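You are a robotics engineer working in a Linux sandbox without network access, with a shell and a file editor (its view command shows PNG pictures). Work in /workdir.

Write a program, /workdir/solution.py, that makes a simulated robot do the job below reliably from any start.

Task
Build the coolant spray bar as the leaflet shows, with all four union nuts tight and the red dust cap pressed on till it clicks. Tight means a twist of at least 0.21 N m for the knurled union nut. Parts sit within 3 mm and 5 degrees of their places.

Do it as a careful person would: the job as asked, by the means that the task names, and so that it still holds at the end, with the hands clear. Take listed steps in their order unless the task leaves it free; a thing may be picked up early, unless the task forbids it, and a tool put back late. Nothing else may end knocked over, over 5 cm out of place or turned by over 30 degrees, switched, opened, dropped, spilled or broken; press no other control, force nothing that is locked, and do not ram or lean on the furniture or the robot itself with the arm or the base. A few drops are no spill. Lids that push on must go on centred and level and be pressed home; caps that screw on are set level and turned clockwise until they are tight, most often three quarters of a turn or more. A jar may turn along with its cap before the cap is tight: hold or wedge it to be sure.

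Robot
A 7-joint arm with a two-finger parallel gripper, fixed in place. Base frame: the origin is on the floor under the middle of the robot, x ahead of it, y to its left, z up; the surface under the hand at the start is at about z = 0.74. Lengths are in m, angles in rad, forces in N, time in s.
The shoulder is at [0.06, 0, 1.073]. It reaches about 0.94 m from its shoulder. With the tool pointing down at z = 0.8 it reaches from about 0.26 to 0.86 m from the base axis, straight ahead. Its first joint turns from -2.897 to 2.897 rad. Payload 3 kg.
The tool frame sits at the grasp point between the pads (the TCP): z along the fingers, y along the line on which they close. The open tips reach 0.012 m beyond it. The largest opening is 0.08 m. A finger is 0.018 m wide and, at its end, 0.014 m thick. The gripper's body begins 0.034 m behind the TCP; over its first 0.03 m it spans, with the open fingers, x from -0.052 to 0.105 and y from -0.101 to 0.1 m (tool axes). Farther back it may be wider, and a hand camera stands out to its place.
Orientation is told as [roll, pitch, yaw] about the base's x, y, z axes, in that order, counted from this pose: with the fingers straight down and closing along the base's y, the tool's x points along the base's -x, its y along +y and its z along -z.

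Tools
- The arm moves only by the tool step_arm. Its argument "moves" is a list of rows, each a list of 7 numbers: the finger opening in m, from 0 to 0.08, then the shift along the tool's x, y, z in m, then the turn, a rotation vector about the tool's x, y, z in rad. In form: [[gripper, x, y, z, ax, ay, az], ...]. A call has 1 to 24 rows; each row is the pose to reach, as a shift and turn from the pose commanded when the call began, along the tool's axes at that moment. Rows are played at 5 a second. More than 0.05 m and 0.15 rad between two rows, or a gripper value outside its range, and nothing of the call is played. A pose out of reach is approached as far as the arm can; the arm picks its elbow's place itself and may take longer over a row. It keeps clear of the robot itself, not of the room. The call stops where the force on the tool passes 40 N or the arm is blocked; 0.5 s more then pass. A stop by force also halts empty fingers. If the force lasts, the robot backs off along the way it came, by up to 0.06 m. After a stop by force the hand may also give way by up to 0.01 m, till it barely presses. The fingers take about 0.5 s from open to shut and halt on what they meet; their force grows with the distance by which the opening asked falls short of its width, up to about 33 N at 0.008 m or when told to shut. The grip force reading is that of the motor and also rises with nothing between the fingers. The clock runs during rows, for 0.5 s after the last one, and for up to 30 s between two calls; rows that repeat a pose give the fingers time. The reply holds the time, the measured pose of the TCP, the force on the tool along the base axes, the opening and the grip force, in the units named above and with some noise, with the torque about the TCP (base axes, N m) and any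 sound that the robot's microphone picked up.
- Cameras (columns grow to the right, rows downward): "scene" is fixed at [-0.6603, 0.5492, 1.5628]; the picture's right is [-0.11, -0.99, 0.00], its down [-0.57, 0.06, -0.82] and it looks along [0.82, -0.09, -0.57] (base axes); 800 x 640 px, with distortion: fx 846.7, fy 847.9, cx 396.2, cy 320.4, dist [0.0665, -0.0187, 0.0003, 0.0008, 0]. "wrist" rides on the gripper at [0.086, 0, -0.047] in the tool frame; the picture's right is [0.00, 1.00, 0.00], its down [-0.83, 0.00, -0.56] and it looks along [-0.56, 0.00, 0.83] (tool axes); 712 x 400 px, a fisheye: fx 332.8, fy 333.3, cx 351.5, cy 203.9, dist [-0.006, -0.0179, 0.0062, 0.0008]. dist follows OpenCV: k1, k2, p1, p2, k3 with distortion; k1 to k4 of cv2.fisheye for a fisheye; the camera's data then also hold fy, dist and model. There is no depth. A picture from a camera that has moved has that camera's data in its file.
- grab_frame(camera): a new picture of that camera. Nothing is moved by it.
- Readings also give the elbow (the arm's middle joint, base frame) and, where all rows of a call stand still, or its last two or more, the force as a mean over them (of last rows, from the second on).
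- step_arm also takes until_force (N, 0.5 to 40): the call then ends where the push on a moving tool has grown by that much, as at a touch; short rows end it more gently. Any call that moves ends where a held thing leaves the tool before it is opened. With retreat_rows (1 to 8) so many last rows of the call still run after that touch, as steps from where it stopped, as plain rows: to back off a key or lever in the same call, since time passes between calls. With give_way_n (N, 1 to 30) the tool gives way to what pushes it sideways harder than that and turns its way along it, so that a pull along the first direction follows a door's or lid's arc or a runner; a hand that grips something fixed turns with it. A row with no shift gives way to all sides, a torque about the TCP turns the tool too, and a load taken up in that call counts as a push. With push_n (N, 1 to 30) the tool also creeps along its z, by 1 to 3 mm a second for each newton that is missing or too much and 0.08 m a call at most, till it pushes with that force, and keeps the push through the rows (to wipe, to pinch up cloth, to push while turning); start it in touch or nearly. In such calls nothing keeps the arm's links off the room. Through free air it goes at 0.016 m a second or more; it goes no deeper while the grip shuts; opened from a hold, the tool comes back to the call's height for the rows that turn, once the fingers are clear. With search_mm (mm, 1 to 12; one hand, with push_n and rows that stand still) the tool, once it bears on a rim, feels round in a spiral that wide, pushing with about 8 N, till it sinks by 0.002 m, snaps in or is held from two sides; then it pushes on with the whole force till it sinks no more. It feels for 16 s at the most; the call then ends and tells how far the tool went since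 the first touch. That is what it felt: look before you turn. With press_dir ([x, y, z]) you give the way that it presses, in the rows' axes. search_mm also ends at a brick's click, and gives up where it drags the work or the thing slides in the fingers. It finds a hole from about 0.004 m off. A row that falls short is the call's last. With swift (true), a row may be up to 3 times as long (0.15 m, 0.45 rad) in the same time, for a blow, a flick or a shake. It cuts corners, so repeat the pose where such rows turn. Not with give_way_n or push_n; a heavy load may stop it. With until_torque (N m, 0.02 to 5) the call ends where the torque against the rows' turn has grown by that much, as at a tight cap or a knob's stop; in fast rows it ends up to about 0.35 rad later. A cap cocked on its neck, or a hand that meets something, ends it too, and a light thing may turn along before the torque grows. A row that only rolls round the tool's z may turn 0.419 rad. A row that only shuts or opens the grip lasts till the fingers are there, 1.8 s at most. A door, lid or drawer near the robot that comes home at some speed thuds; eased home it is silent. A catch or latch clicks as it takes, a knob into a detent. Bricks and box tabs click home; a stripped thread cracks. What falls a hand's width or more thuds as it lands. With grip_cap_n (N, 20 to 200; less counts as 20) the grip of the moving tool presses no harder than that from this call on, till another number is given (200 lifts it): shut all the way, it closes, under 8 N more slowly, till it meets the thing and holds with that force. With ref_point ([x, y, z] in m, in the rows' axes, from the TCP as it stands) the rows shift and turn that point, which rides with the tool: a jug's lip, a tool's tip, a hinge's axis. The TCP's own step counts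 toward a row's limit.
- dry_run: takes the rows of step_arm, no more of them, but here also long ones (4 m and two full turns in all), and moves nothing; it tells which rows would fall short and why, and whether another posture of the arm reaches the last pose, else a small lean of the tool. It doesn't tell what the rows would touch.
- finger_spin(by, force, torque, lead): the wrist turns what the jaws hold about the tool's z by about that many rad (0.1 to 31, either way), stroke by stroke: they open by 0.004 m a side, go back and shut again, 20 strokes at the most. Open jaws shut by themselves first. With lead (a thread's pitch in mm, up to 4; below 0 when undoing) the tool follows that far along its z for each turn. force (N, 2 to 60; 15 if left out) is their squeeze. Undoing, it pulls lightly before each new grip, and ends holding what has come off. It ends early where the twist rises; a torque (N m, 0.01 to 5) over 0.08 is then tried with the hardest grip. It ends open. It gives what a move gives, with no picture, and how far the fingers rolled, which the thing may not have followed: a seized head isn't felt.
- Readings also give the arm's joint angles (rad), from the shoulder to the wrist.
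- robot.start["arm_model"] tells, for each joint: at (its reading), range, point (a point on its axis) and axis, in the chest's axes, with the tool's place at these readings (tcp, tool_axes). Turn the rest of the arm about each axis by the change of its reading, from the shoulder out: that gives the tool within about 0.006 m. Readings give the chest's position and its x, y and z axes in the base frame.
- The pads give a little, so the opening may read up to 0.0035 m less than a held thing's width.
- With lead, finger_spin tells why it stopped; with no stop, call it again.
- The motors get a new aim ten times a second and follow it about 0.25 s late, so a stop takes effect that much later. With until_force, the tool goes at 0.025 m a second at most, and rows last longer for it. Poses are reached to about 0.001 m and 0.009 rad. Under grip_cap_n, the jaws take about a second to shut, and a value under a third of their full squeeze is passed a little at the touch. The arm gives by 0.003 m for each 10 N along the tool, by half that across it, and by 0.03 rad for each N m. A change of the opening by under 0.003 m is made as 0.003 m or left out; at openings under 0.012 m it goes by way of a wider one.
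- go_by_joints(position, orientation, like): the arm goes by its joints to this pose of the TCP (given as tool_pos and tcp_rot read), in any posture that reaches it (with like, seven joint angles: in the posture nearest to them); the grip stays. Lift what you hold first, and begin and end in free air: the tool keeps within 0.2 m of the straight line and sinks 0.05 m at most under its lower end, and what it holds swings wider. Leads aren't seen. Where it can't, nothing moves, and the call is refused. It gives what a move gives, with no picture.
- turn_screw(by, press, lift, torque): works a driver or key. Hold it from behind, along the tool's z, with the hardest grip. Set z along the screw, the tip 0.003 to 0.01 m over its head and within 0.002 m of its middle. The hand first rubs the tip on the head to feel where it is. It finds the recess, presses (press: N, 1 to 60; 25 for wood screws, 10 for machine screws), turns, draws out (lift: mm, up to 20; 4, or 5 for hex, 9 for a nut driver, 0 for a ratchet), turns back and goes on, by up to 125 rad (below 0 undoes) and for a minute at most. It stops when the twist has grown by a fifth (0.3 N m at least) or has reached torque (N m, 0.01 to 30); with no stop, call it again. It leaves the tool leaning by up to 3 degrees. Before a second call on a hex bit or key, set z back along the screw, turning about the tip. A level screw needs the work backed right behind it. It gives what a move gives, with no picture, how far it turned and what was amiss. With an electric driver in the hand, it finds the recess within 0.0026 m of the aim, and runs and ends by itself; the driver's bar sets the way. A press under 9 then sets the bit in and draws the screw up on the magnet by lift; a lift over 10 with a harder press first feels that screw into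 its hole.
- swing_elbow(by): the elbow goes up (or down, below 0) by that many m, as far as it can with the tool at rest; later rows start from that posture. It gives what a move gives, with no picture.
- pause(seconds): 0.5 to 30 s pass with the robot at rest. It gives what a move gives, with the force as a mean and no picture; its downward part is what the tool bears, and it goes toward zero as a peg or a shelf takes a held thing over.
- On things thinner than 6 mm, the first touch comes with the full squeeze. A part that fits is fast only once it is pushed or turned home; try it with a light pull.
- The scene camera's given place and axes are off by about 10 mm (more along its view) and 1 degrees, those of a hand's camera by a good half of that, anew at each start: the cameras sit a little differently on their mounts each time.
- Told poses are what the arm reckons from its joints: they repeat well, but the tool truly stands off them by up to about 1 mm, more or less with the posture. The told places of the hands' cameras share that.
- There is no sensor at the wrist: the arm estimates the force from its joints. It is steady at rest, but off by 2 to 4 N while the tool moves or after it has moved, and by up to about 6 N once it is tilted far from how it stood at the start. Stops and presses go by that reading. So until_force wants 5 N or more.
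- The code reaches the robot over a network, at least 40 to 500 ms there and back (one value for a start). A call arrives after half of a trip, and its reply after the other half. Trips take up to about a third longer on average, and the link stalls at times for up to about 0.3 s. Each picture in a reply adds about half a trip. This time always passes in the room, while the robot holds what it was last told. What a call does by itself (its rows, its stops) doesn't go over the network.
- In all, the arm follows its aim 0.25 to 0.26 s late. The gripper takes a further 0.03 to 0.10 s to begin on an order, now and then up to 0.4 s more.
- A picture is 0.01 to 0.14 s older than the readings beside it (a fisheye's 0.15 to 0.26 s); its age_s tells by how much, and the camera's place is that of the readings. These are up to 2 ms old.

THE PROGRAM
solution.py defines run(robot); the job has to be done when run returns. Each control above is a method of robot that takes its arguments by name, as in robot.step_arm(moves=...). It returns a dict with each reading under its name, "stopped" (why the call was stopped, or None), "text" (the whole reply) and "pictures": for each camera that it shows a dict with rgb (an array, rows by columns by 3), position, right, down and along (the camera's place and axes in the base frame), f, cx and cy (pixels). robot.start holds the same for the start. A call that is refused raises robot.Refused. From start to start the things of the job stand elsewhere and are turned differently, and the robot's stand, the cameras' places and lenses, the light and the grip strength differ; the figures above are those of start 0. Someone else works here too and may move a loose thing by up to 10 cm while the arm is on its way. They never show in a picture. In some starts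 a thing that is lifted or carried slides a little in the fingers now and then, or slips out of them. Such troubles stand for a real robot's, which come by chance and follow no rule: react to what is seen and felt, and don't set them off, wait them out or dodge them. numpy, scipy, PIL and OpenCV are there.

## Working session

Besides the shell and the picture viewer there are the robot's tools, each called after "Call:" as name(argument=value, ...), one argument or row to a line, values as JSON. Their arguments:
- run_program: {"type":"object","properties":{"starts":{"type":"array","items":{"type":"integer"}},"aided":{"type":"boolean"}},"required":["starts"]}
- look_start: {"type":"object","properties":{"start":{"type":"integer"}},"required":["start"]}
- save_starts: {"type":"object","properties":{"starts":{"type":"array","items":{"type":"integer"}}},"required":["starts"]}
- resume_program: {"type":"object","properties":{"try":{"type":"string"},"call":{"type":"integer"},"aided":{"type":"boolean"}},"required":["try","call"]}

Start 0 reads:
time_s: 0.0
tool_pos: [0.4578, 0.1658, 1.0926]
tcp_rot: [0.002, -0.001, -0.002]
contact_force: [0.0, 0.0, 0.0]
wrist_torque: [0.0, 0.0, 0.0]
grip_width: 0.0799
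grip_force: 0.0
joint angles: [0.38, -0.372, 0.014, 2.407, 0.007, 1.105, 0.391]
elbow: [0.0251, -0.0128, 1.3971]
chest position: [0.0001, -0.0, 1.0729]
chest axes: [[1.0, 0.0, 0.0], [0.0, 1.0, 0.0], [0.0, 0.0, 1.0]]
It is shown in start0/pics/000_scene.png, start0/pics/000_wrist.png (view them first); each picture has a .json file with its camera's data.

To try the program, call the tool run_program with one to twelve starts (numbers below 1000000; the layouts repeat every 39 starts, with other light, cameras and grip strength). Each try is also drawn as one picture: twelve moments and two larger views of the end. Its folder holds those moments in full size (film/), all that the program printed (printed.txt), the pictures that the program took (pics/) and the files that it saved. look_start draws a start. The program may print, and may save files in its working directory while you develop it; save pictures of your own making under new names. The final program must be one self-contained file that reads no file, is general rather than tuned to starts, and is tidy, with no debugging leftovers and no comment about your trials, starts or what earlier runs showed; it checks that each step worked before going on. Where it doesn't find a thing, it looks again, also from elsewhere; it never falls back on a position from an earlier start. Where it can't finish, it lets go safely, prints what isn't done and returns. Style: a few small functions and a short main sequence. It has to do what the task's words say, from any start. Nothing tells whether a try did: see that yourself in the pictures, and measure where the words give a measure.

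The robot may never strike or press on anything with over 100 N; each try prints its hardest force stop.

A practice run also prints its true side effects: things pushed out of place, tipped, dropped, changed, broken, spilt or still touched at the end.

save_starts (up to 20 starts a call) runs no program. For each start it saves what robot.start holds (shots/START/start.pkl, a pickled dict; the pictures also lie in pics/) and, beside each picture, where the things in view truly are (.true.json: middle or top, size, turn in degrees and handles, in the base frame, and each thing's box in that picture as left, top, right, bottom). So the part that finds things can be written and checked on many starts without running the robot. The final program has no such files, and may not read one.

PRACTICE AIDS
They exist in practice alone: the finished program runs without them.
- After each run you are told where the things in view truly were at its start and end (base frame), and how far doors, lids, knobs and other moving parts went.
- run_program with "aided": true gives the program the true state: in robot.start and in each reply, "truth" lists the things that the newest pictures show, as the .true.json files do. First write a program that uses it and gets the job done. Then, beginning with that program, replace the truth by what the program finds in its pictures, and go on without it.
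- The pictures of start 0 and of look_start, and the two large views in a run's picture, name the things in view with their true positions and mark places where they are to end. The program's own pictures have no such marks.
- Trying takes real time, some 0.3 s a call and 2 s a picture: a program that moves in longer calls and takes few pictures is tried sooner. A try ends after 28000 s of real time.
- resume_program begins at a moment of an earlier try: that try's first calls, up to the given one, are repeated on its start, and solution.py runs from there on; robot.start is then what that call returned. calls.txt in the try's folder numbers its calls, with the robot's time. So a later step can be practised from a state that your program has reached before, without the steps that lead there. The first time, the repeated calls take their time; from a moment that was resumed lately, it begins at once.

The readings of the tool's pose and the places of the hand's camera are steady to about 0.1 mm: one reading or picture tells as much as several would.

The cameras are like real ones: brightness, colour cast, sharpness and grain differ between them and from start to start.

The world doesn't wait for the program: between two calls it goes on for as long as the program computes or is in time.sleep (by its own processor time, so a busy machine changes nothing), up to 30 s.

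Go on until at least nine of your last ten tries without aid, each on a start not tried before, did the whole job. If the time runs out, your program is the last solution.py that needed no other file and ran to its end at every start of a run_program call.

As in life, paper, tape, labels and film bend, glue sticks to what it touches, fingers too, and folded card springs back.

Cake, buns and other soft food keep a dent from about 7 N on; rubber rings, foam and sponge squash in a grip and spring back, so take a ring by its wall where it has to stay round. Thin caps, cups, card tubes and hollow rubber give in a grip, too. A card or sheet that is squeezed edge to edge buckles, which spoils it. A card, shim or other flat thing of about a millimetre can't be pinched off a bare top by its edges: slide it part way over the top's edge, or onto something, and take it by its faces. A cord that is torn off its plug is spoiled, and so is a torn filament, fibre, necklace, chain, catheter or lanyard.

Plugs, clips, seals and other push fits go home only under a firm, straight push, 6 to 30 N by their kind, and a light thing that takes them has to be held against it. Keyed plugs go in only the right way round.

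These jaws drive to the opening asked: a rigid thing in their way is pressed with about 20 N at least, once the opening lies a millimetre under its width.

```bash
cd /workdir; ls -laR . | head -50; cat start0/pics/*.json; nproc; free -g; python3 -c "import numpy, scipy, cv2, PIL; print(numpy.__version__, scipy.__version__, cv2.__version__, PIL.__version__)"
```

```text
.:
total 16
drwxr-xr-x  4 agent agent 4096 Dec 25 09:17 .
drwxr-xr-x 22 root  root  4096 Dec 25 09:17 ..
drwxr-xr-x  2 agent agent 4096 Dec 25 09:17 pics
drwxr-xr-x  3 agent agent 4096 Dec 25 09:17 start0

./pics:
total 8
drwxr-xr-x 2 agent agent 4096 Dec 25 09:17 .
drwxr-xr-x 4 agent agent 4096 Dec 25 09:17 ..

./start0:
total 12
drwxr-xr-x 3 agent agent 4096 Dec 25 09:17 .
drwxr-xr-x 4 agent agent 4096 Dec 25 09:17 ..
drwxr-xr-x 2 agent agent 4096 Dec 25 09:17 pics

./start0/pics:
total 1108
drwxr-xr-x 2 agent agent   4096 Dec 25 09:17 .
drwxr-xr-x 3 agent agent   4096 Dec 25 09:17 ..
-rw-r--r-- 1 agent agent    277 Jan  1  1970 000_scene.json
-rw-r--r-- 1 agent agent 728757 Jan  1  1970 000_scene.png
-rw-r--r-- 1 agent agent    270 Jan  1  1970 000_wrist.json
-rw-r--r-- 1 agent agent 387855 Jan  1  1970 000_wrist.png
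{"position": [-0.6603, 0.5492, 1.5628], "right": [-0.1089, -0.9941, 0.0], "down": [-0.5673, 0.0622, -0.8212], "along": [0.8163, -0.0894, -0.5707], "f": 846.7, "cx": 396.2, "cy": 320.4, "fy": 847.9, "dist": [0.0665, -0.0187, 0.0003, 0.0008, 0], "model": "radial", "age_s": 0.04}{"position": [0.3719, 0.1652, 1.1395], "right": [0.0019, 1.0, 0.0012], "down": [0.8264, -0.0022, 0.563], "along": [0.563, -0.0001, -0.8264], "f": 332.8, "cx": 351.5, "cy": 203.9, "fy": 333.3, "dist": [-0.006, -0.0179, 0.0062, 0.0008], "model": "fisheye", "age_s": 0.215}2
               total        used        free      shared  buff/cache   available
Mem:               3           0           3           0           0           3
Swap:              0           0           0
2.3.5 1.16.1 4.12.0 12.3.0
```

View /workdir/start0/pics/000_scene.png

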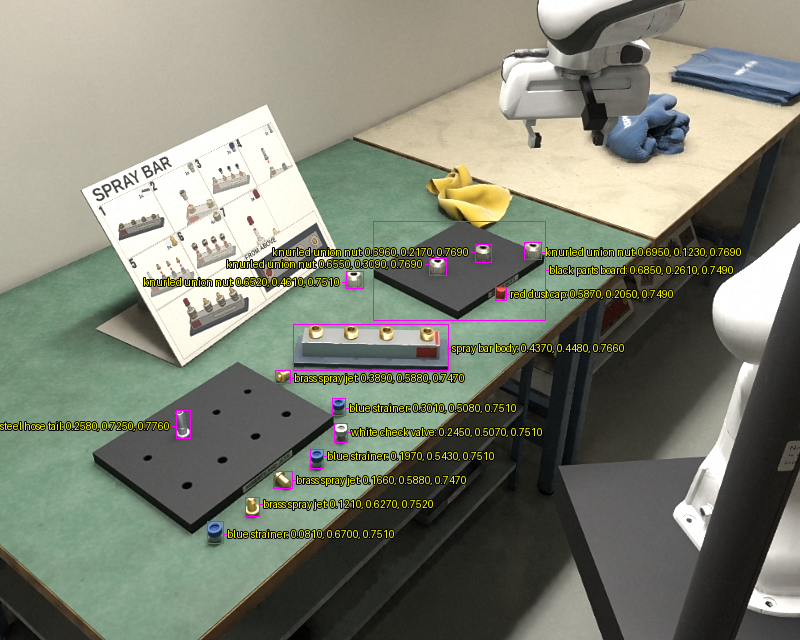

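View /workdir/start0/pics/000_wrist.png

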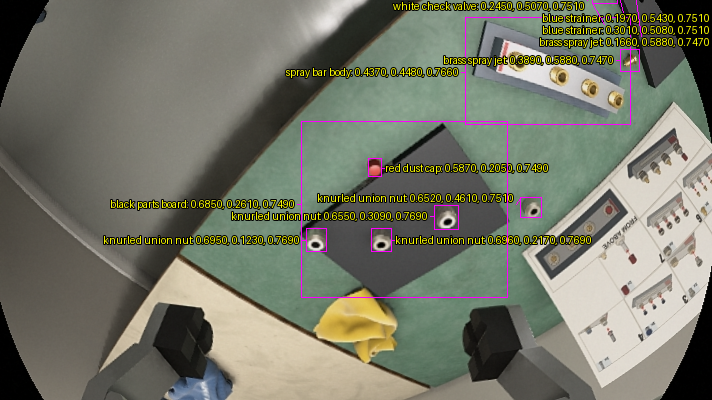

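Call:
save_starts(
  starts=[0,1,2,3,4,5,6,7,8,9,10,11,12,13,14,15,16,17,18,19],
)

```text
shots/0: start.pkl, pics/000_scene.true.json, pics/000_wrist.true.json
shots/1: start.pkl, pics/000_scene.true.json, pics/000_wrist.true.json
shots/2: start.pkl, pics/000_scene.true.json, pics/000_wrist.true.json
shots/3: start.pkl, pics/000_scene.true.json, pics/000_wrist.true.json
shots/4: start.pkl, pics/000_scene.true.json, pics/000_wrist.true.json
shots/5: start.pkl, pics/000_scene.true.json, pics/000_wrist.true.json
shots/6: start.pkl, pics/000_scene.true.json, pics/000_wrist.true.json
shots/7: start.pkl, pics/000_scene.true.json, pics/000_wrist.true.json
shots/8: start.pkl, pics/000_scene.true.json, pics/000_wrist.true.json
shots/9: start.pkl, pics/000_scene.true.json, pics/000_wrist.true.json
shots/10: start.pkl, pics/000_scene.true.json, pics/000_wrist.true.json
shots/11: start.pkl, pics/000_scene.true.json, pics/000_wrist.true.json
shots/12: start.pkl, pics/000_scene.true.json, pics/000_wrist.true.json
shots/13: start.pkl, pics/000_scene.true.json, pics/000_wrist.true.json
shots/14: start.pkl, pics/000_scene.true.json, pics/000_wrist.true.json
shots/15: start.pkl, pics/000_scene.true.json, pics/000_wrist.true.json
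shots/16: start.pkl, pics/000_scene.true.json, pics/000_wrist.true.json
shots/17: start.pkl, pics/000_scene.true.json, pics/000_wrist.true.json
shots/18: start.pkl, pics/000_scene.true.json, pics/000_wrist.true.json
shots/19: start.pkl, pics/000_scene.true.json, pics/000_wrist.true.json
```

Call:
look_start(
  start=1,
)

```text
time_s: 0.0
tool_pos: [0.4515, -0.0408, 1.0941]
tcp_rot: [0.0, 0.0, 0.0]
contact_force: [0.0, 0.0, 0.0]
wrist_torque: [0.0, 0.0, 0.0]
grip_width: 0.0799
grip_force: 0.0
joint angles: [-0.084, -0.492, -0.017, 2.505, -0.009, 1.129, -0.096]
elbow: [-0.0168, 0.0052, 1.39]
chest position: [0.0001, -0.0001, 1.073]
chest axes: [[1.0, 0.0, 0.0], [0.0, 1.0, 0.0], [0.0, 0.0, 1.0]]
pictures: runs/002_start1/pics/000_scene.png, runs/002_start1/pics/000_wrist.png
```

View /workdir/runs/002_start1/pics/000_scene.png

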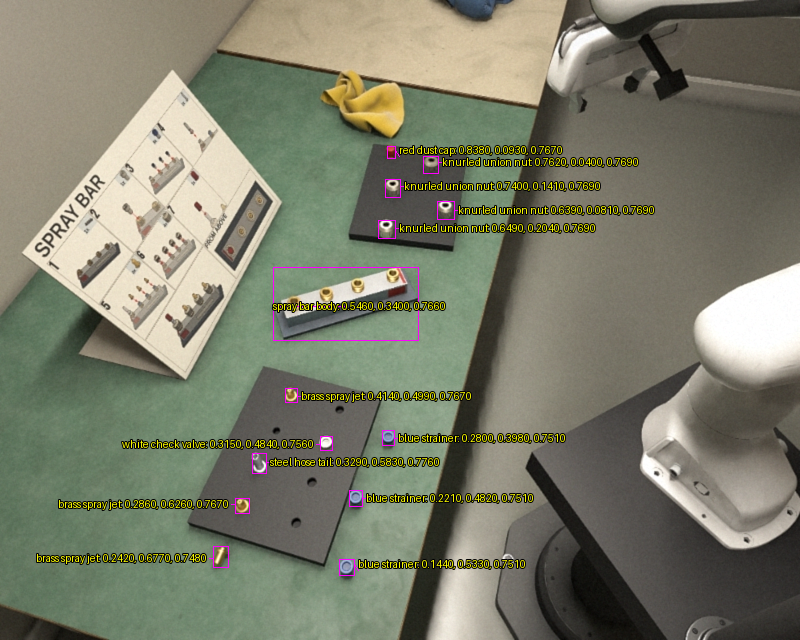

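```bash
cd /workdir; ls -R shots/0; cat shots/0/pics/000_scene.true.json; echo; python3 -c "
import pickle
s=pickle.load(open('shots/0/start.pkl','rb'))
for k,v in s.items():
    if k=='pictures':
        for c,p in v.items():
            print(c,{a:(b if a!='rgb' else b.shape) for a,b in p.items()})
    else: print(k,v)
"
```

```text
shots/0:
pics
start.pkl

shots/0/pics:
000_scene.json
000_scene.png
000_scene.true.json
000_wrist.json
000_wrist.png
000_wrist.true.json
{"time_s": 0.0, "things": [{"name": "spray bar body", "centre": [0.437, 0.448, 0.766], "size": [0.244, 0.072, 0.052], "yaw": 83.0, "tilt": 0, "foot_top_z": [0.74, 0.792], "box": [293, 324, 448, 370]}, {"name": "white check valve", "centre": [0.245, 0.507, 0.751], "size": [0.018, 0.018, 0.022], "yaw": -48.0, "tilt": 0, "foot_top_z": [0.74, 0.762], "box": [334, 423, 347, 442]}, {"name": "steel hose tail", "centre": [0.258, 0.725, 0.776], "size": [0.018, 0.018, 0.043], "yaw": 130.0, "tilt": 0, "foot_top_z": [0.754, 0.797], "box": [176, 410, 190, 438]}, {"name": "blue strainer", "centre": [0.197, 0.543, 0.751], "size": [0.018, 0.018, 0.022], "yaw": 112.0, "tilt": 0, "foot_top_z": [0.74, 0.762], "box": [310, 449, 323, 468]}, {"name": "brass spray jet", "centre": [0.389, 0.588, 0.747], "size": [0.018, 0.018, 0.024], "yaw": -150.0, "tilt": 102, "foot_top_z": [0.733, 0.762], "box": [275, 370, 290, 383]}, {"name": "blue strainer", "centre": [0.081, 0.67, 0.751], "size": [0.018, 0.018, 0.022], "yaw": -108.0, "tilt": 0, "foot_top_z": [0.74, 0.762], "box": [207, 521, 223, 543]}, {"name": "brass spray jet", "centre": [0.121, 0.627, 0.752], "size": [0.018, 0.018, 0.024], "yaw": 176.0, "tilt": 0, "foot_top_z": [0.74, 0.764], "box": [245, 497, 259, 516]}, {"name": "blue strainer", "centre": [0.301, 0.508, 0.751], "size":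 [0.018, 0.018, 0.022], "yaw": -49.0, "tilt": 0, "foot_top_z": [0.74, 0.762], "box": [332, 398, 345, 415]}, {"name": "brass spray jet", "centre": [0.166, 0.588, 0.747], "size": [0.018, 0.018, 0.024], "yaw": -37.0, "tilt": 102, "foot_top_z": [0.733, 0.762], "box": [273, 471, 292, 488]}, {"name": "knurled union nut", "centre": [0.655, 0.309, 0.769], "size": [0.03, 0.03, 0.023], "yaw": -52.0, "tilt": 0, "foot_top_z": [0.758, 0.781], "box": [429, 258, 446, 275]}, {"name": "knurled union nut", "centre": [0.696, 0.217, 0.769], "size": [0.03, 0.03, 0.023], "yaw": -175.0, "tilt": 0, "foot_top_z": [0.758, 0.781], "box": [475, 244, 491, 262]}, {"name": "knurled union nut", "centre": [0.652, 0.461, 0.751], "size": [0.03, 0.03, 0.023], "yaw": 127.0, "tilt": 0, "foot_top_z": [0.74, 0.763], "box": [346, 271, 363, 288]}, {"name": "knurled union nut", "centre": [0.695, 0.123, 0.769], "size": [0.03, 0.03, 0.023], "yaw": -27.0, "tilt": 0, "foot_top_z": [0.758, 0.781], "box": [524, 242, 541, 259]}, {"name": "red dust cap", "centre": [0.587, 0.205, 0.749], "size": [0.017, 0.017, 0.018], "yaw": -157.0, "tilt": 0, "foot_top_z": [0.74, 0.758], "box": [495, 287, 506, 300]}, {"name": "black parts board", "centre": [0.685, 0.261, 0.749], "size": [0.26, 0.2, 0.018], "yaw": -49.0, "tilt": 0, "foot_top_z": [0.74, 0.758], "box": [373, 221, 545, 320]}]}
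stopped None
text time_s: 0.0
tool_pos: [0.4578, 0.1658, 1.0926]
tcp_rot: [0.002, -0.001, -0.002]
contact_force: [0.0, 0.0, 0.0]
wrist_torque: [0.0, 0.0, 0.0]
grip_width: 0.0799
grip_force: 0.0
joint angles: [0.38, -0.372, 0.014, 2.407, 0.007, 1.105, 0.391]
elbow: [0.0251, -0.0128, 1.3971]
chest position: [0.0001, -0.0, 1.0729]
chest axes: [[1.0, 0.0, 0.0], [0.0, 1.0, 0.0], [0.0, 0.0, 1.0]]
time_s 0.0
tool_pos [0.4578, 0.1658, 1.0926]
tcp_rot [0.002, -0.001, -0.002]
contact_force [0.0, 0.0, 0.0]
wrist_torque [0.0, 0.0, 0.0]
grip_width 0.0799
grip_force 0.0
joint angles [0.38, -0.372, 0.014, 2.407, 0.007, 1.105, 0.391]
elbow [0.0251, -0.0128, 1.3971]
chest position [0.0001, -0.0, 1.0729]
chest axes [[1.0, 0.0, 0.0], [0.0, 1.0, 0.0], [0.0, 0.0, 1.0]]
scene {'position': array([-0.6603,  0.5492,  1.5628]), 'right': array([-0.1089, -0.9941,  0.    ]), 'down': array([-0.5673,  0.0622, -0.8212]), 'along': array([ 0.8163, -0.0894, -0.5707]), 'f': 846.7, 'cx': 396.2, 'cy': 320.4, 'fy': 847.9, 'dist': array([ 0.0665, -0.0187,  0.0003,  0.0008,  0.    ]), 'model': 'radial', 'age_s': 0.04, 'rgb': (640, 800, 3)}
wrist {'position': array([0.3719, 0.1652, 1.1395]), 'right': array([0.0019, 1.    , 0.0012]), 'down': array([ 0.8264, -0.0022,  0.563 ]), 'along': array([ 5.630e-01, -1.000e-04, -8.264e-01]), 'f': 332.8, 'cx': 351.5, 'cy': 203.9, 'fy': 333.3, 'dist': array([-0.006 , -0.0179,  0.0062,  0.0008]), 'model': 'fisheye', 'age_s': 0.215, 'rgb': (400, 712, 3)}
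arm_model {'at': [0.37961, -0.37123, 0.01344, 2.40629, 0.00681, 1.10444, 0.39148], 'range': [[-2.86234, 2.86234], [-1.72788, 1.72788], [-2.86234, 2.86234], [0.10472, 3.03687], [-2.86234, 2.86234], [-0.57596, 3.12414], [-3.64774, 2.07694]], 'point': [[0.06, 0.0, 0.0], [0.06, 0.0, 0.0], [-0.0465, -0.0425, 0.2945], [0.0245, -0.013, 0.3244], [0.3761, 0.1319, 0.2263], [0.3761, 0.1319, 0.2263], [0.4577, 0.1655, 0.1195]], 'axis': [[0.0, 0.0, 1.0], [-0.3706, 0.9288, 0.0], [-0.337, -0.1345, 0.9319], [-0.3822, 0.9241, -0.0049], [0.8271, 0.3398, -0.4477], [-0.3794, 0.9252, 0.0013], [0.0015, 0.002, -1.0]], 'slides': [False, False, False, False, False, False, False], 'tcp': [0.4578, 0.1657, 0.0195], 'tool_axes': [[-1.0, 0.0024, -0.0015], [0.0024, 1.0, 0.002], [0.0015, 0.002, -1.0]]}
```

Call:
save_starts(
  starts=[20,21,22,23,24,25,26,27,28,29,30,31,32,33,34,35,36,37,38],
)

```text
shots/20: start.pkl, pics/000_scene.true.json, pics/000_wrist.true.json
shots/21: start.pkl, pics/000_scene.true.json, pics/000_wrist.true.json
shots/22: start.pkl, pics/000_scene.true.json, pics/000_wrist.true.json
shots/23: start.pkl, pics/000_scene.true.json, pics/000_wrist.true.json
shots/24: start.pkl, pics/000_scene.true.json, pics/000_wrist.true.json
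shots/25: start.pkl, pics/000_scene.true.json, pics/000_wrist.true.json
shots/26: start.pkl, pics/000_scene.true.json, pics/000_wrist.true.json
shots/27: start.pkl, pics/000_scene.true.json, pics/000_wrist.true.json
shots/28: start.pkl, pics/000_scene.true.json, pics/000_wrist.true.json
shots/29: start.pkl, pics/000_scene.true.json, pics/000_wrist.true.json
shots/30: start.pkl, pics/000_scene.true.json, pics/000_wrist.true.json
shots/31: start.pkl, pics/000_scene.true.json, pics/000_wrist.true.json
shots/32: start.pkl, pics/000_scene.true.json, pics/000_wrist.true.json
shots/33: start.pkl, pics/000_scene.true.json, pics/000_wrist.true.json
shots/34: start.pkl, pics/000_scene.true.json, pics/000_wrist.true.json
shots/35: start.pkl, pics/000_scene.true.json, pics/000_wrist.true.json
shots/36: start.pkl, pics/000_scene.true.json, pics/000_wrist.true.json
shots/37: start.pkl, pics/000_scene.true.json, pics/000_wrist.true.json
shots/38: start.pkl, pics/000_scene.true.json, pics/000_wrist.true.json
```

```bash
cd /workdir; mkdir -p tmp; cat > tmp/mont.py <<'E'
import cv2,numpy as np,sys
for k in range(0,20,6):
    ims=[]
    for s in range(k,k+6):
        try:
            im=cv2.imread(f'shots/{s}/pics/000_scene.png'); 
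            cv2.putText(im,str(s),(10,40),0,1.2,(0,0,255),3)
        except: im=np.zeros((640,800,3),np.uint8)
        ims.append(im)
    m=np.vstack([np.hstack(ims[:3]),np.hstack(ims[3:])])
    cv2.imwrite(f'tmp/m{k}.png',cv2.resize(m,None,fx=.8,fy=.8,interpolation=cv2.INTER_AREA))
E
python3 tmp/mont.py
```

```text
(no output)
```

View /workdir/tmp/m0.png

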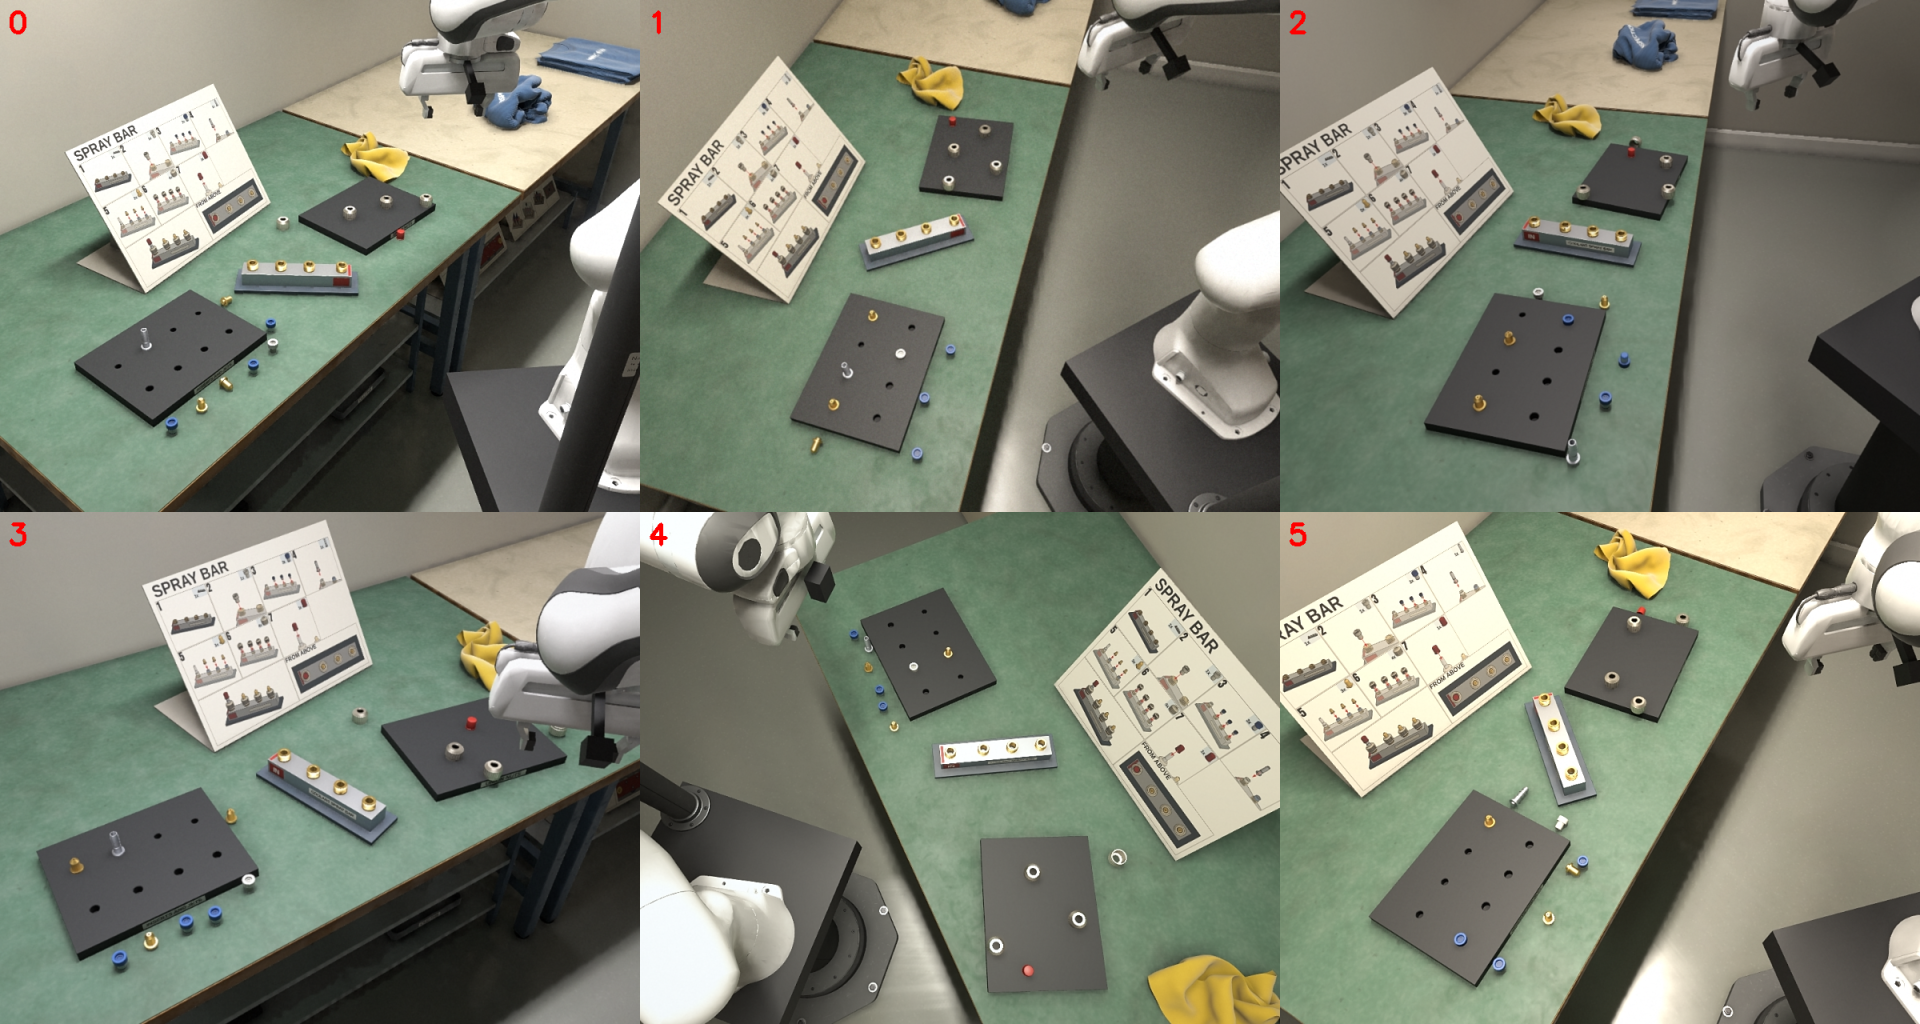

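```bash
cd /workdir; cat > tmp/tab.py <<'E'
import json,numpy as np,pickle,collections
short={'spray bar body':'B','white check valve':'V','steel hose tail':'T','blue strainer':'S','brass spray jet':'J','knurled union nut':'N','red dust cap':'C','black parts board':'P'}
cnt=collections.Counter()
names=set()
for s in range(39):
    t=json.load(open(f'shots/{s}/pics/000_scene.true.json'))['things']
    st=pickle.load(open(f'shots/{s}/start.pkl','rb'))
    out=[]
    rs=[]
    for x in t:
        names.add(x['name'])
        n=short.get(x['name'],x['name'])
        c=x['centre']
        if n=='B': b=f"B({c[0]:.2f},{c[1]:.2f},{c[2]:.3f}) yaw{x['yaw']:.0f} {x['size']}"
        elif n!='P':
            cnt[(n,round(x['tilt']/5)*5,'hi' if x['foot_top_z'][1]>0 and c[2]>0.7555 else 'lo')]+=1
            rs.append(np.hypot(c[0]-.06,c[1]))
            out.append(n+(f"{x['tilt']}" if x['tilt']>3 else ''))
    print(s,len(t),b,' '.join(out),'r %.2f-%.2f'%(min(rs),max(rs)),st['tool_pos'])
for k in sorted(cnt): print(k,cnt[k])
print(names)
E
python3 tmp/tab.py
```

```text
0 15 B(0.44,0.45,0.766) yaw83 [0.244, 0.072, 0.052] V T S J102 S J S J102 N N N N C r 0.54-0.75 [0.4578, 0.1658, 1.0926]
1 14 B(0.55,0.34,0.766) yaw81 [0.244, 0.072, 0.052] V T S J102 S J S J N N N N C r 0.45-0.78 [0.4515, -0.0408, 1.0941]
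2 15 B(0.57,0.42,0.766) yaw-138 [0.244, 0.072, 0.052] V T S J S J S180 J N N90 N N C r 0.56-0.79 [0.4644, 0.0743, 1.0033]
3 15 B(0.56,0.49,0.766) yaw-117 [0.244, 0.072, 0.052] V T S J S J S J N N180 N N C r 0.63-0.87 [0.4484, 0.182, 1.0067]
4 15 B(0.36,0.46,0.766) yaw25 [0.244, 0.072, 0.052] V T S J S J S J N N N180 N C r 0.42-0.67 [0.0415, 0.4589, 1.0812]
5 14 B(0.58,0.46,0.766) yaw-177 [0.244, 0.072, 0.052] V76 T96 S J102 S J S J N N N N C90 r 0.55-0.86 [0.4015, 0.087, 1.0545]
6 16 B(0.71,-0.05,0.766) yaw-132 [0.244, 0.072, 0.052] V T S J S J S J N N N N C r 0.49-0.77 [0.502, -0.0319, 1.0559]
7 16 B(0.51,0.33,0.766) yaw78 [0.244, 0.072, 0.052] V T96 S J S J S J102 N N N N C r 0.44-0.79 [0.4848, 0.234, 1.0125]
8 14 B(0.59,0.45,0.766) yaw38 [0.244, 0.072, 0.052] V T S J S J S J N N90 N N C r 0.54-0.88 [0.4778, 0.2264, 1.0454]
9 14 B(0.60,0.50,0.766) yaw39 [0.244, 0.072, 0.052] V T S76 J S J S76 J N N N N C r 0.60-0.82 [0.5063, -0.015, 1.0151]
10 15 B(0.60,0.35,0.766) yaw133 [0.244, 0.072, 0.052] V76 T96 S J S J S J N N90 N N90 C r 0.54-0.83 [0.5048, 0.0618, 1.0029]
11 14 B(0.59,0.45,0.766) yaw18 [0.244, 0.072, 0.052] V T S76 J102 S J S J N90 N N N180 C r 0.61-0.88 [0.4127, 0.2554, 1.0148]
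12 15 B(0.58,0.44,0.766) yaw-138 [0.244, 0.072, 0.052] V T S J S J S J N90 N90 N N C r 0.58-0.86 [0.2902, 0.4306, 1.0284]
13 14 B(0.56,0.58,0.766) yaw31 [0.244, 0.072, 0.052] V76 T S J102 S J S J102 N N N N C r 0.62-0.88 [0.3793, 0.3107, 1.0111]
14 14 B(0.62,0.43,0.766) yaw-47 [0.244, 0.072, 0.052] V76 T96 S76 J S J S J N N N N C90 r 0.55-0.82 [0.3979, 0.1002, 1.0957]
15 15 B(0.47,0.38,0.766) yaw-80 [0.244, 0.072, 0.052] V T S J S J S J N N N N C180 r 0.49-0.69 [0.2783, 0.3974, 1.0018]
16 14 B(0.58,0.45,0.766) yaw-122 [0.244, 0.072, 0.052] V T S J S J S180 J N N180 N N C r 0.61-0.82 [0.3754, 0.255, 1.0966]
17 15 B(0.46,0.36,0.766) yaw-76 [0.244, 0.072, 0.052] V76 T96 S J S J S J N N N N180 C r 0.47-0.69 [0.4994, 0.0625, 1.0412]
18 14 B(0.51,0.44,0.766) yaw50 [0.244, 0.072, 0.052] V T S J S76 J102 S76 J N N180 N180 N C r 0.51-0.76 [0.1331, 0.3643, 1.069]
19 15 B(0.54,0.25,0.766) yaw-24 [0.244, 0.072, 0.052] V T S J S76 J S J N N N90 N C r 0.36-0.83 [0.4116, 0.3717, 1.0318]
20 15 B(0.59,0.35,0.766) yaw-128 [0.244, 0.072, 0.052] V T S76 J102 S J S76 J N N N N C90 r 0.55-0.82 [0.2671, 0.4717, 0.9927]
21 14 B(0.66,0.38,0.766) yaw30 [0.244, 0.072, 0.052] V T S J S J S J N90 N N N C r 0.54-0.85 [0.3902, 0.1268, 1.0869]
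22 14 B(0.54,0.39,0.766) yaw74 [0.244, 0.072, 0.052] V T S J102 S J S76 J N N N N C r 0.50-0.79 [0.4404, -0.0148, 1.0643]
23 15 B(0.61,0.54,0.766) yaw9 [0.244, 0.072, 0.052] V T S J S76 J102 S J N N N N C r 0.61-0.82 [0.4972, 0.1325, 1.0156]
24 14 B(0.78,-0.08,0.766) yaw-90 [0.244, 0.072, 0.052] V T S76 J S J S76 J N90 N N N C r 0.57-0.82 [0.3668, -0.2707, 1.0618]
25 15 B(0.60,0.44,0.766) yaw-106 [0.244, 0.072, 0.052] V T S76 J S76 J S J N39 N N N C r 0.59-0.88 [0.4337, 0.3503, 1.0727]
26 14 B(0.50,0.52,0.766) yaw50 [0.244, 0.072, 0.052] V T S76 J S J102 S76 J102 N N N N C r 0.61-0.85 [0.3688, 0.3034, 1.0432]
27 15 B(0.48,0.36,0.766) yaw-169 [0.244, 0.072, 0.052] V T S J S J S J N N N N C r 0.44-0.73 [0.3922, -0.0679, 1.0288]
28 14 B(0.28,0.56,0.766) yaw-157 [0.244, 0.072, 0.052] V T S76 J102 S J S J N N N180 N C r 0.44-0.80 [0.1254, 0.378, 1.092]
29 14 B(0.56,0.36,0.766) yaw25 [0.244, 0.072, 0.052] V T S J S J S J N N N90 N C r 0.50-0.83 [0.4492, 0.0277, 1.092]
30 16 B(0.50,0.40,0.766) yaw-170 [0.244, 0.072, 0.052] V T S J S J S J N90 N N N C spray bar leaflet r 0.47-0.87 [0.3805, 0.4106, 1.0731]
31 15 B(0.58,0.30,0.766) yaw-93 [0.244, 0.072, 0.052] V T S J S J102 S J N N N N C r 0.48-0.81 [0.3544, 0.3309, 1.0703]
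32 15 B(0.47,0.33,0.766) yaw-159 [0.244, 0.072, 0.052] V T S J S J S76 J N N N N C90 r 0.45-0.75 [0.4814, 0.1956, 1.0581]
33 15 B(0.45,0.43,0.766) yaw-147 [0.244, 0.072, 0.052] V T96 S76 J S76 J S J N N N90 N C r 0.48-0.71 [0.4356, 0.214, 1.0807]
34 15 B(0.56,0.41,0.766) yaw56 [0.244, 0.072, 0.052] V T S J S J S J102 N N90 N N C r 0.50-0.81 [0.5011, -0.0555, 1.0503]
35 14 B(0.58,0.34,0.766) yaw-144 [0.244, 0.072, 0.052] V T S J S J S J102 N N N90 N C r 0.49-0.81 [0.3993, 0.0963, 1.0952]
36 15 B(0.54,0.41,0.766) yaw-56 [0.244, 0.072, 0.052] V T S76 J S J S J N N180 N N C r 0.51-0.76 [0.4866, 0.1046, 1.0098]
37 15 B(0.56,0.36,0.766) yaw78 [0.244, 0.072, 0.052] V T S J S J S J102 N N N N C r 0.48-0.83 [0.3712, 0.3128, 1.0159]
38 16 B(0.43,0.43,0.766) yaw80 [0.244, 0.072, 0.052] V T96 S J S J S J N N N N C spray bar leaflet r 0.47-0.84 [0.2852, 0.4519, 0.9998]
('C', 0, 'hi') 25
('C', 0, 'lo') 9
('C', 90, 'lo') 4
('C', 180, 'lo') 1
('J', 0, 'hi') 51
('J', 0, 'lo') 47
('J', 100, 'lo') 19
('N', 0, 'hi') 107
('N', 0, 'lo') 24
('N', 40, 'hi') 1
('N', 90, 'lo') 15
('N', 180, 'lo') 9
('S', 0, 'hi') 20
('S', 0, 'lo') 73
('S', 75, 'lo') 22
('S', 180, 'lo') 2
('T', 0, 'hi') 32
('T', 95, 'lo') 7
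('V', 0, 'hi') 7
('V', 0, 'lo') 27
('V', 75, 'lo') 5
('spray bar leaflet', 0, 'hi') 2
{'knurled union nut', 'brass spray jet', 'red dust cap', 'black parts board', 'white check valve', 'blue strainer', 'steel hose tail', 'spray bar leaflet', 'spray bar body'}
```

```bash
cd /workdir; python3 -c "
import json
for s in (30,38):
  for x in json.load(open(f'shots/{s}/pics/000_scene.true.json'))['things']: print(s,x)
"; cat > tmp/crop.py <<'E'
import cv2,sys
f,x0,y0,x1,y1,k=sys.argv[1],*map(int,sys.argv[2:7])
im=cv2.imread(f)[y0:y1,x0:x1]
cv2.imwrite(sys.argv[7] if len(sys.argv)>7 else 'tmp/c.png',cv2.resize(im,None,fx=k,fy=k,interpolation=cv2.INTER_CUBIC))
E
python3 tmp/crop.py shots/4/pics/000_scene.png 500 50 800 450 3
```

```text
30 {'name': 'spray bar body', 'centre': [0.501, 0.396, 0.766], 'size': [0.244, 0.072, 0.052], 'yaw': -170.0, 'tilt': 0, 'foot_top_z': [0.74, 0.792], 'box': [303, 191, 427, 334]}
30 {'name': 'white check valve', 'centre': [0.366, 0.443, 0.751], 'size': [0.018, 0.018, 0.022], 'yaw': 30.0, 'tilt': 0, 'foot_top_z': [0.74, 0.762], 'box': [348, 332, 363, 350]}
30 {'name': 'steel hose tail', 'centre': [0.279, 0.633, 0.776], 'size': [0.018, 0.018, 0.043], 'yaw': 130.0, 'tilt': 0, 'foot_top_z': [0.754, 0.797], 'box': [207, 419, 226, 446]}
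30 {'name': 'blue strainer', 'centre': [0.185, 0.504, 0.751], 'size': [0.018, 0.018, 0.022], 'yaw': 101.0, 'tilt': 0, 'foot_top_z': [0.74, 0.762], 'box': [339, 470, 356, 490]}
30 {'name': 'brass spray jet', 'centre': [0.102, 0.573, 0.752], 'size': [0.018, 0.018, 0.024], 'yaw': 140.0, 'tilt': 0, 'foot_top_z': [0.74, 0.764], 'box': [297, 564, 315, 584]}
30 {'name': 'blue strainer', 'centre': [0.229, 0.44, 0.751], 'size': [0.018, 0.018, 0.022], 'yaw': -103.0, 'tilt': 0, 'foot_top_z': [0.74, 0.762], 'box': [382, 422, 397, 441]}
30 {'name': 'brass spray jet', 'centre': [0.364, 0.548, 0.767], 'size': [0.018, 0.018, 0.024], 'yaw': -84.0, 'tilt': 0, 'foot_top_z': [0.754, 0.779], 'box': [267, 350, 282, 367]}
30 {'name': 'blue strainer', 'centre': [0.223, 0.576, 0.756], 'size': [0.018, 0.018, 0.022], 'yaw': -67.0, 'tilt': 0, 'foot_top_z': [0.745, 0.767], 'box': [267, 457, 284, 475]}
30 {'name': 'brass spray jet', 'centre': [0.39, 0.484, 0.752], 'size': [0.018, 0.018, 0.024], 'yaw': 2.0, 'tilt': 0, 'foot_top_z': [0.74, 0.764], 'box': [313, 328, 327, 344]}
30 {'name': 'knurled union nut', 'centre': [0.572, 0.283, 0.755], 'size': [0.03, 0.03, 0.023], 'yaw': 23.0, 'tilt': 90, 'foot_top_z': [0.735, 0.775], 'box': [411, 191, 434, 214]}
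30 {'name': 'knurled union nut', 'centre': [0.753, 0.196, 0.769], 'size': [0.03, 0.03, 0.023], 'yaw': -79.0, 'tilt': 0, 'foot_top_z': [0.758, 0.781], 'box': [428, 98, 446, 120]}
30 {'name': 'knurled union nut', 'centre': [0.72, 0.291, 0.769], 'size': [0.03, 0.03, 0.023], 'yaw': -98.0, 'tilt': 0, 'foot_top_z': [0.758, 0.781], 'box': [377, 126, 382, 144]}
30 {'name': 'knurled union nut', 'centre': [0.728, 0.119, 0.769], 'size': [0.03, 0.03, 0.023], 'yaw': 113.0, 'tilt': 0, 'foot_top_z': [0.758, 0.781], 'box': [478, 97, 497, 120]}
30 {'name': 'red dust cap', 'centre': [0.782, 0.083, 0.767], 'size': [0.017, 0.017, 0.018], 'yaw': -171.0, 'tilt': 0, 'foot_top_z': [0.758, 0.776], 'box': [489, 77, 500, 93]}
30 {'name': 'black parts board', 'centre': [0.276, 0.587, 0.749], 'size': [0.26, 0.2, 0.018], 'yaw': -45.0, 'tilt': 0, 'foot_top_z': [0.74, 0.758], 'box': [116, 320, 386, 577]}
30 {'name': 'spray bar leaflet', 'centre': [0.655, 0.63, 0.873], 'size': [0.42, 0.193, 0.265], 'yaw': -37.0, 'tilt': 0, 'foot_top_z': [0.74, 1.005], 'box': [-15, -9, 297, 355]}
38 {'name': 'spray bar body', 'centre': [0.435, 0.434, 0.766], 'size': [0.244, 0.072, 0.052], 'yaw': 80.0, 'tilt': 0, 'foot_top_z': [0.74, 0.792], 'box': [382, 238, 453, 385]}
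38 {'name': 'white check valve', 'centre': [0.174, 0.497, 0.751], 'size': [0.018, 0.018, 0.022], 'yaw': -177.0, 'tilt': 0, 'foot_top_z': [0.74, 0.762], 'box': [226, 271, 240, 288]}
38 {'name': 'steel hose tail', 'centre': [0.247, 0.43, 0.747], 'size': [0.018, 0.018, 0.043], 'yaw': 141.0, 'tilt': 96, 'foot_top_z': [0.733, 0.762], 'box': [270, 303, 298, 329]}
38 {'name': 'blue strainer', 'centre': [0.286, 0.513, 0.756], 'size': [0.018, 0.018, 0.022], 'yaw': -110.0, 'tilt': 0, 'foot_top_z': [0.745, 0.767], 'box': [306, 258, 319, 271]}
38 {'name': 'brass spray jet', 'centre': [0.134, 0.533, 0.752], 'size': [0.018, 0.018, 0.024], 'yaw': 32.0, 'tilt': 0, 'foot_top_z': [0.74, 0.764], 'box': [203, 255, 216, 271]}
38 {'name': 'blue strainer', 'centre': [0.124, 0.581, 0.751], 'size': [0.018, 0.018, 0.022], 'yaw': 93.0, 'tilt': 0, 'foot_top_z': [0.74, 0.762], 'box': [197, 231, 211, 248]}
38 {'name': 'brass spray jet', 'centre': [0.343, 0.569, 0.767], 'size': [0.018, 0.018, 0.024], 'yaw': -84.0, 'tilt': 0, 'foot_top_z': [0.754, 0.779], 'box': [346, 226, 359, 243]}
38 {'name': 'blue strainer', 'centre': [0.21, 0.465, 0.751], 'size': [0.018, 0.018, 0.022], 'yaw': 89.0, 'tilt': 0, 'foot_top_z': [0.74, 0.762], 'box': [250, 287, 264, 304]}
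38 {'name': 'brass spray jet', 'centre': [0.216, 0.697, 0.767], 'size': [0.018, 0.018, 0.024], 'yaw': -91.0, 'tilt': 0, 'foot_top_z': [0.754, 0.779], 'box': [265, 183, 275, 188]}
38 {'name': 'knurled union nut', 'centre': [0.526, 0.216, 0.769], 'size': [0.03, 0.03, 0.023], 'yaw': -98.0, 'tilt': 0, 'foot_top_z': [0.758, 0.781], 'box': [495, 419, 522, 448]}
38 {'name': 'knurled union nut', 'centre': [0.651, 0.203, 0.769], 'size': [0.03, 0.03, 0.023], 'yaw': 17.0, 'tilt': 0, 'foot_top_z': [0.758, 0.781], 'box': [603, 425, 631, 456]}
38 {'name': 'knurled union nut', 'centre': [0.593, 0.359, 0.751], 'size': [0.03, 0.03, 0.023], 'yaw': -80.0, 'tilt': 0, 'foot_top_z': [0.74, 0.763], 'box': [530, 334, 555, 359]}
38 {'name': 'knurled union nut', 'centre': [0.699, 0.166, 0.769], 'size': [0.03, 0.03, 0.023], 'yaw': 117.0, 'tilt': 0, 'foot_top_z': [0.758, 0.781], 'box': [651, 452, 682, 482]}
38 {'name': 'red dust cap', 'centre': [0.713, 0.053, 0.749], 'size': [0.017, 0.017, 0.018], 'yaw': 4.0, 'tilt': 0, 'foot_top_z': [0.74, 0.758], 'box': [693, 559, 716, 583]}
38 {'name': 'black parts board', 'centre': [0.255, 0.608, 0.749], 'size': [0.26, 0.2, 0.018], 'yaw': -45.0, 'tilt': 0, 'foot_top_z': [0.74, 0.758], 'box': [187, 166, 402, 310]}
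38 {'name': 'spray bar leaflet', 'centre': [0.644, 0.605, 0.873], 'size': [0.42, 0.193, 0.265], 'yaw': -52.0, 'tilt': 0, 'foot_top_z': [0.74, 1.005], 'box': [412, -8, 754, 335]}
```

View /workdir/tmp/c.png

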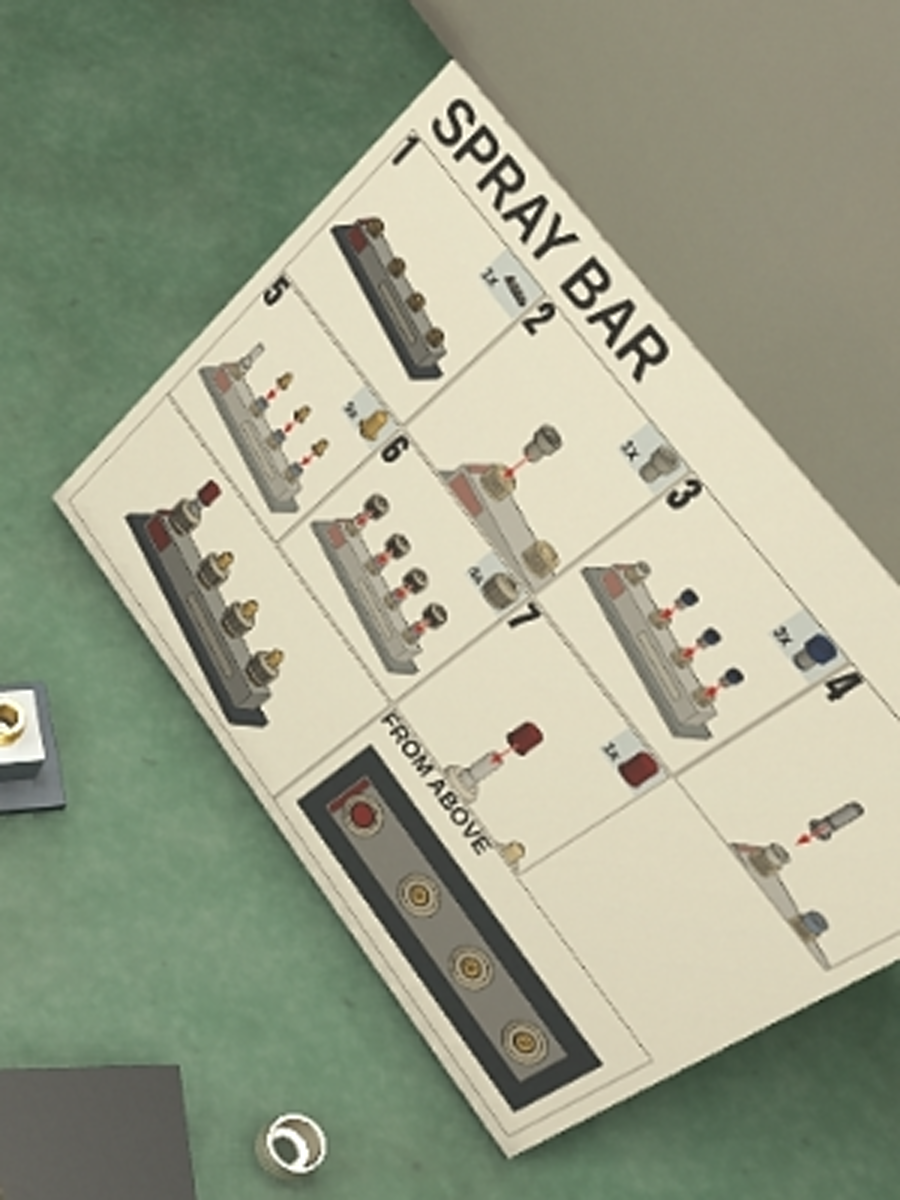

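```bash
cd /workdir; cat > lib0.py <<'E'
import numpy as np, cv2, pickle
from scipy.spatial.transform import Rotation as Rot
R0=np.diag([-1.,1,-1])
def rot_of(r): return Rot.from_euler('xyz',r['tcp_rot']).as_matrix()@R0
def rpy(R): return Rot.from_matrix(R@R0).as_euler('xyz').tolist()
def down(yaw,pitch=0.): return Rot.from_euler('xyz',[0,pitch,yaw]).as_matrix()@R0
class Arm:
    def __init__(s,robot):
        s.r=robot; s.last=robot.start; s.g=0.08; s.sync()
    def sync(s):
        s.p=np.array(s.last['tool_pos']); s.R=rot_of(s.last)
    def move(s,p=None,R=None,g=None,step=0.045,astep=0.14,hold=0,**kw):
        p=s.p if p is None else np.array(p,float); R=s.R if R is None else R
        g=s.g if g is None else g
        while True:
            d=s.R.T@(p-s.p); w=Rot.from_matrix(s.R.T@R).as_rotvec()
            n=max(1,int(np.ceil(max(np.linalg.norm(d)/step,np.linalg.norm(w)/astep))))
            m=min(n,24-hold)
            rows=[[g,*(d*i/n),*(w*i/n)] for i in range(1,m+1)]
            if m==n: rows+=[rows[-1]]*hold
            s.last=s.r.step_arm(moves=[[float(x) for x in r] for r in rows],**kw); s.g=g
            if s.last['stopped']:
                print('stopped',s.last['stopped']); s.sync(); return s.last
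            s.p=s.p+s.R@d*m/n; s.R=s.R@Rot.from_rotvec(w*m/n).as_matrix()
            if m==n: return s.last
    def joints(s,p,R,**kw):
        s.last=s.r.go_by_joints(position=[float(x) for x in p],orientation=rpy(R),**kw); s.p=np.array(p,float); s.R=R
        return s.last
    def pic(s,cam='wrist'):
        return s.r.grab_frame(camera=cam)
E
cat lib0.py > solution.py; cat >> solution.py <<'E'
def run(robot):
    a=Arm(robot)
    T=robot.start['truth']
    print(T)
    # leaflet
    n=np.array([np.cos(np.radians(53)),np.sin(np.radians(53)),0])
    c=np.array([0.655,0.63,0.87])
    for d,z,pit,side in [(0.20,0.97,-0.35,0),(0.15,0.97,-0.35,0.1),(0.15,0.97,-0.35,-0.1),(0.18,0.88,-0.35,0.1),(0.18,0.88,-0.35,-0.1)]:
        p=c-n*d+side*np.array([-n[1],n[0],0]); p[2]=z
        r=a.move(p,down(np.radians(53),pit),hold=1)
        print(r['text'], list(r['pictures']), a.p)
        r=a.pic()
    print(r['text'],r.keys())
    a.move([0.45,0.35,0.95],down(0.7))
    for t in T:
        if t['name'] in('black parts board','spray bar leaflet'): continue
        c=np.array(t['centre']); yaw=np.arctan2(c[1],c[0])
        a.move([c[0],c[1],0.86],down(yaw))
        r=a.move([c[0],c[1],c[2]+0.045],down(yaw),hold=1)
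        print(t['name'],c,r['tool_pos'],a.p)
        a.pic()
        a.move([c[0],c[1],0.86],down(yaw))
E
```

```text
(no output)
```

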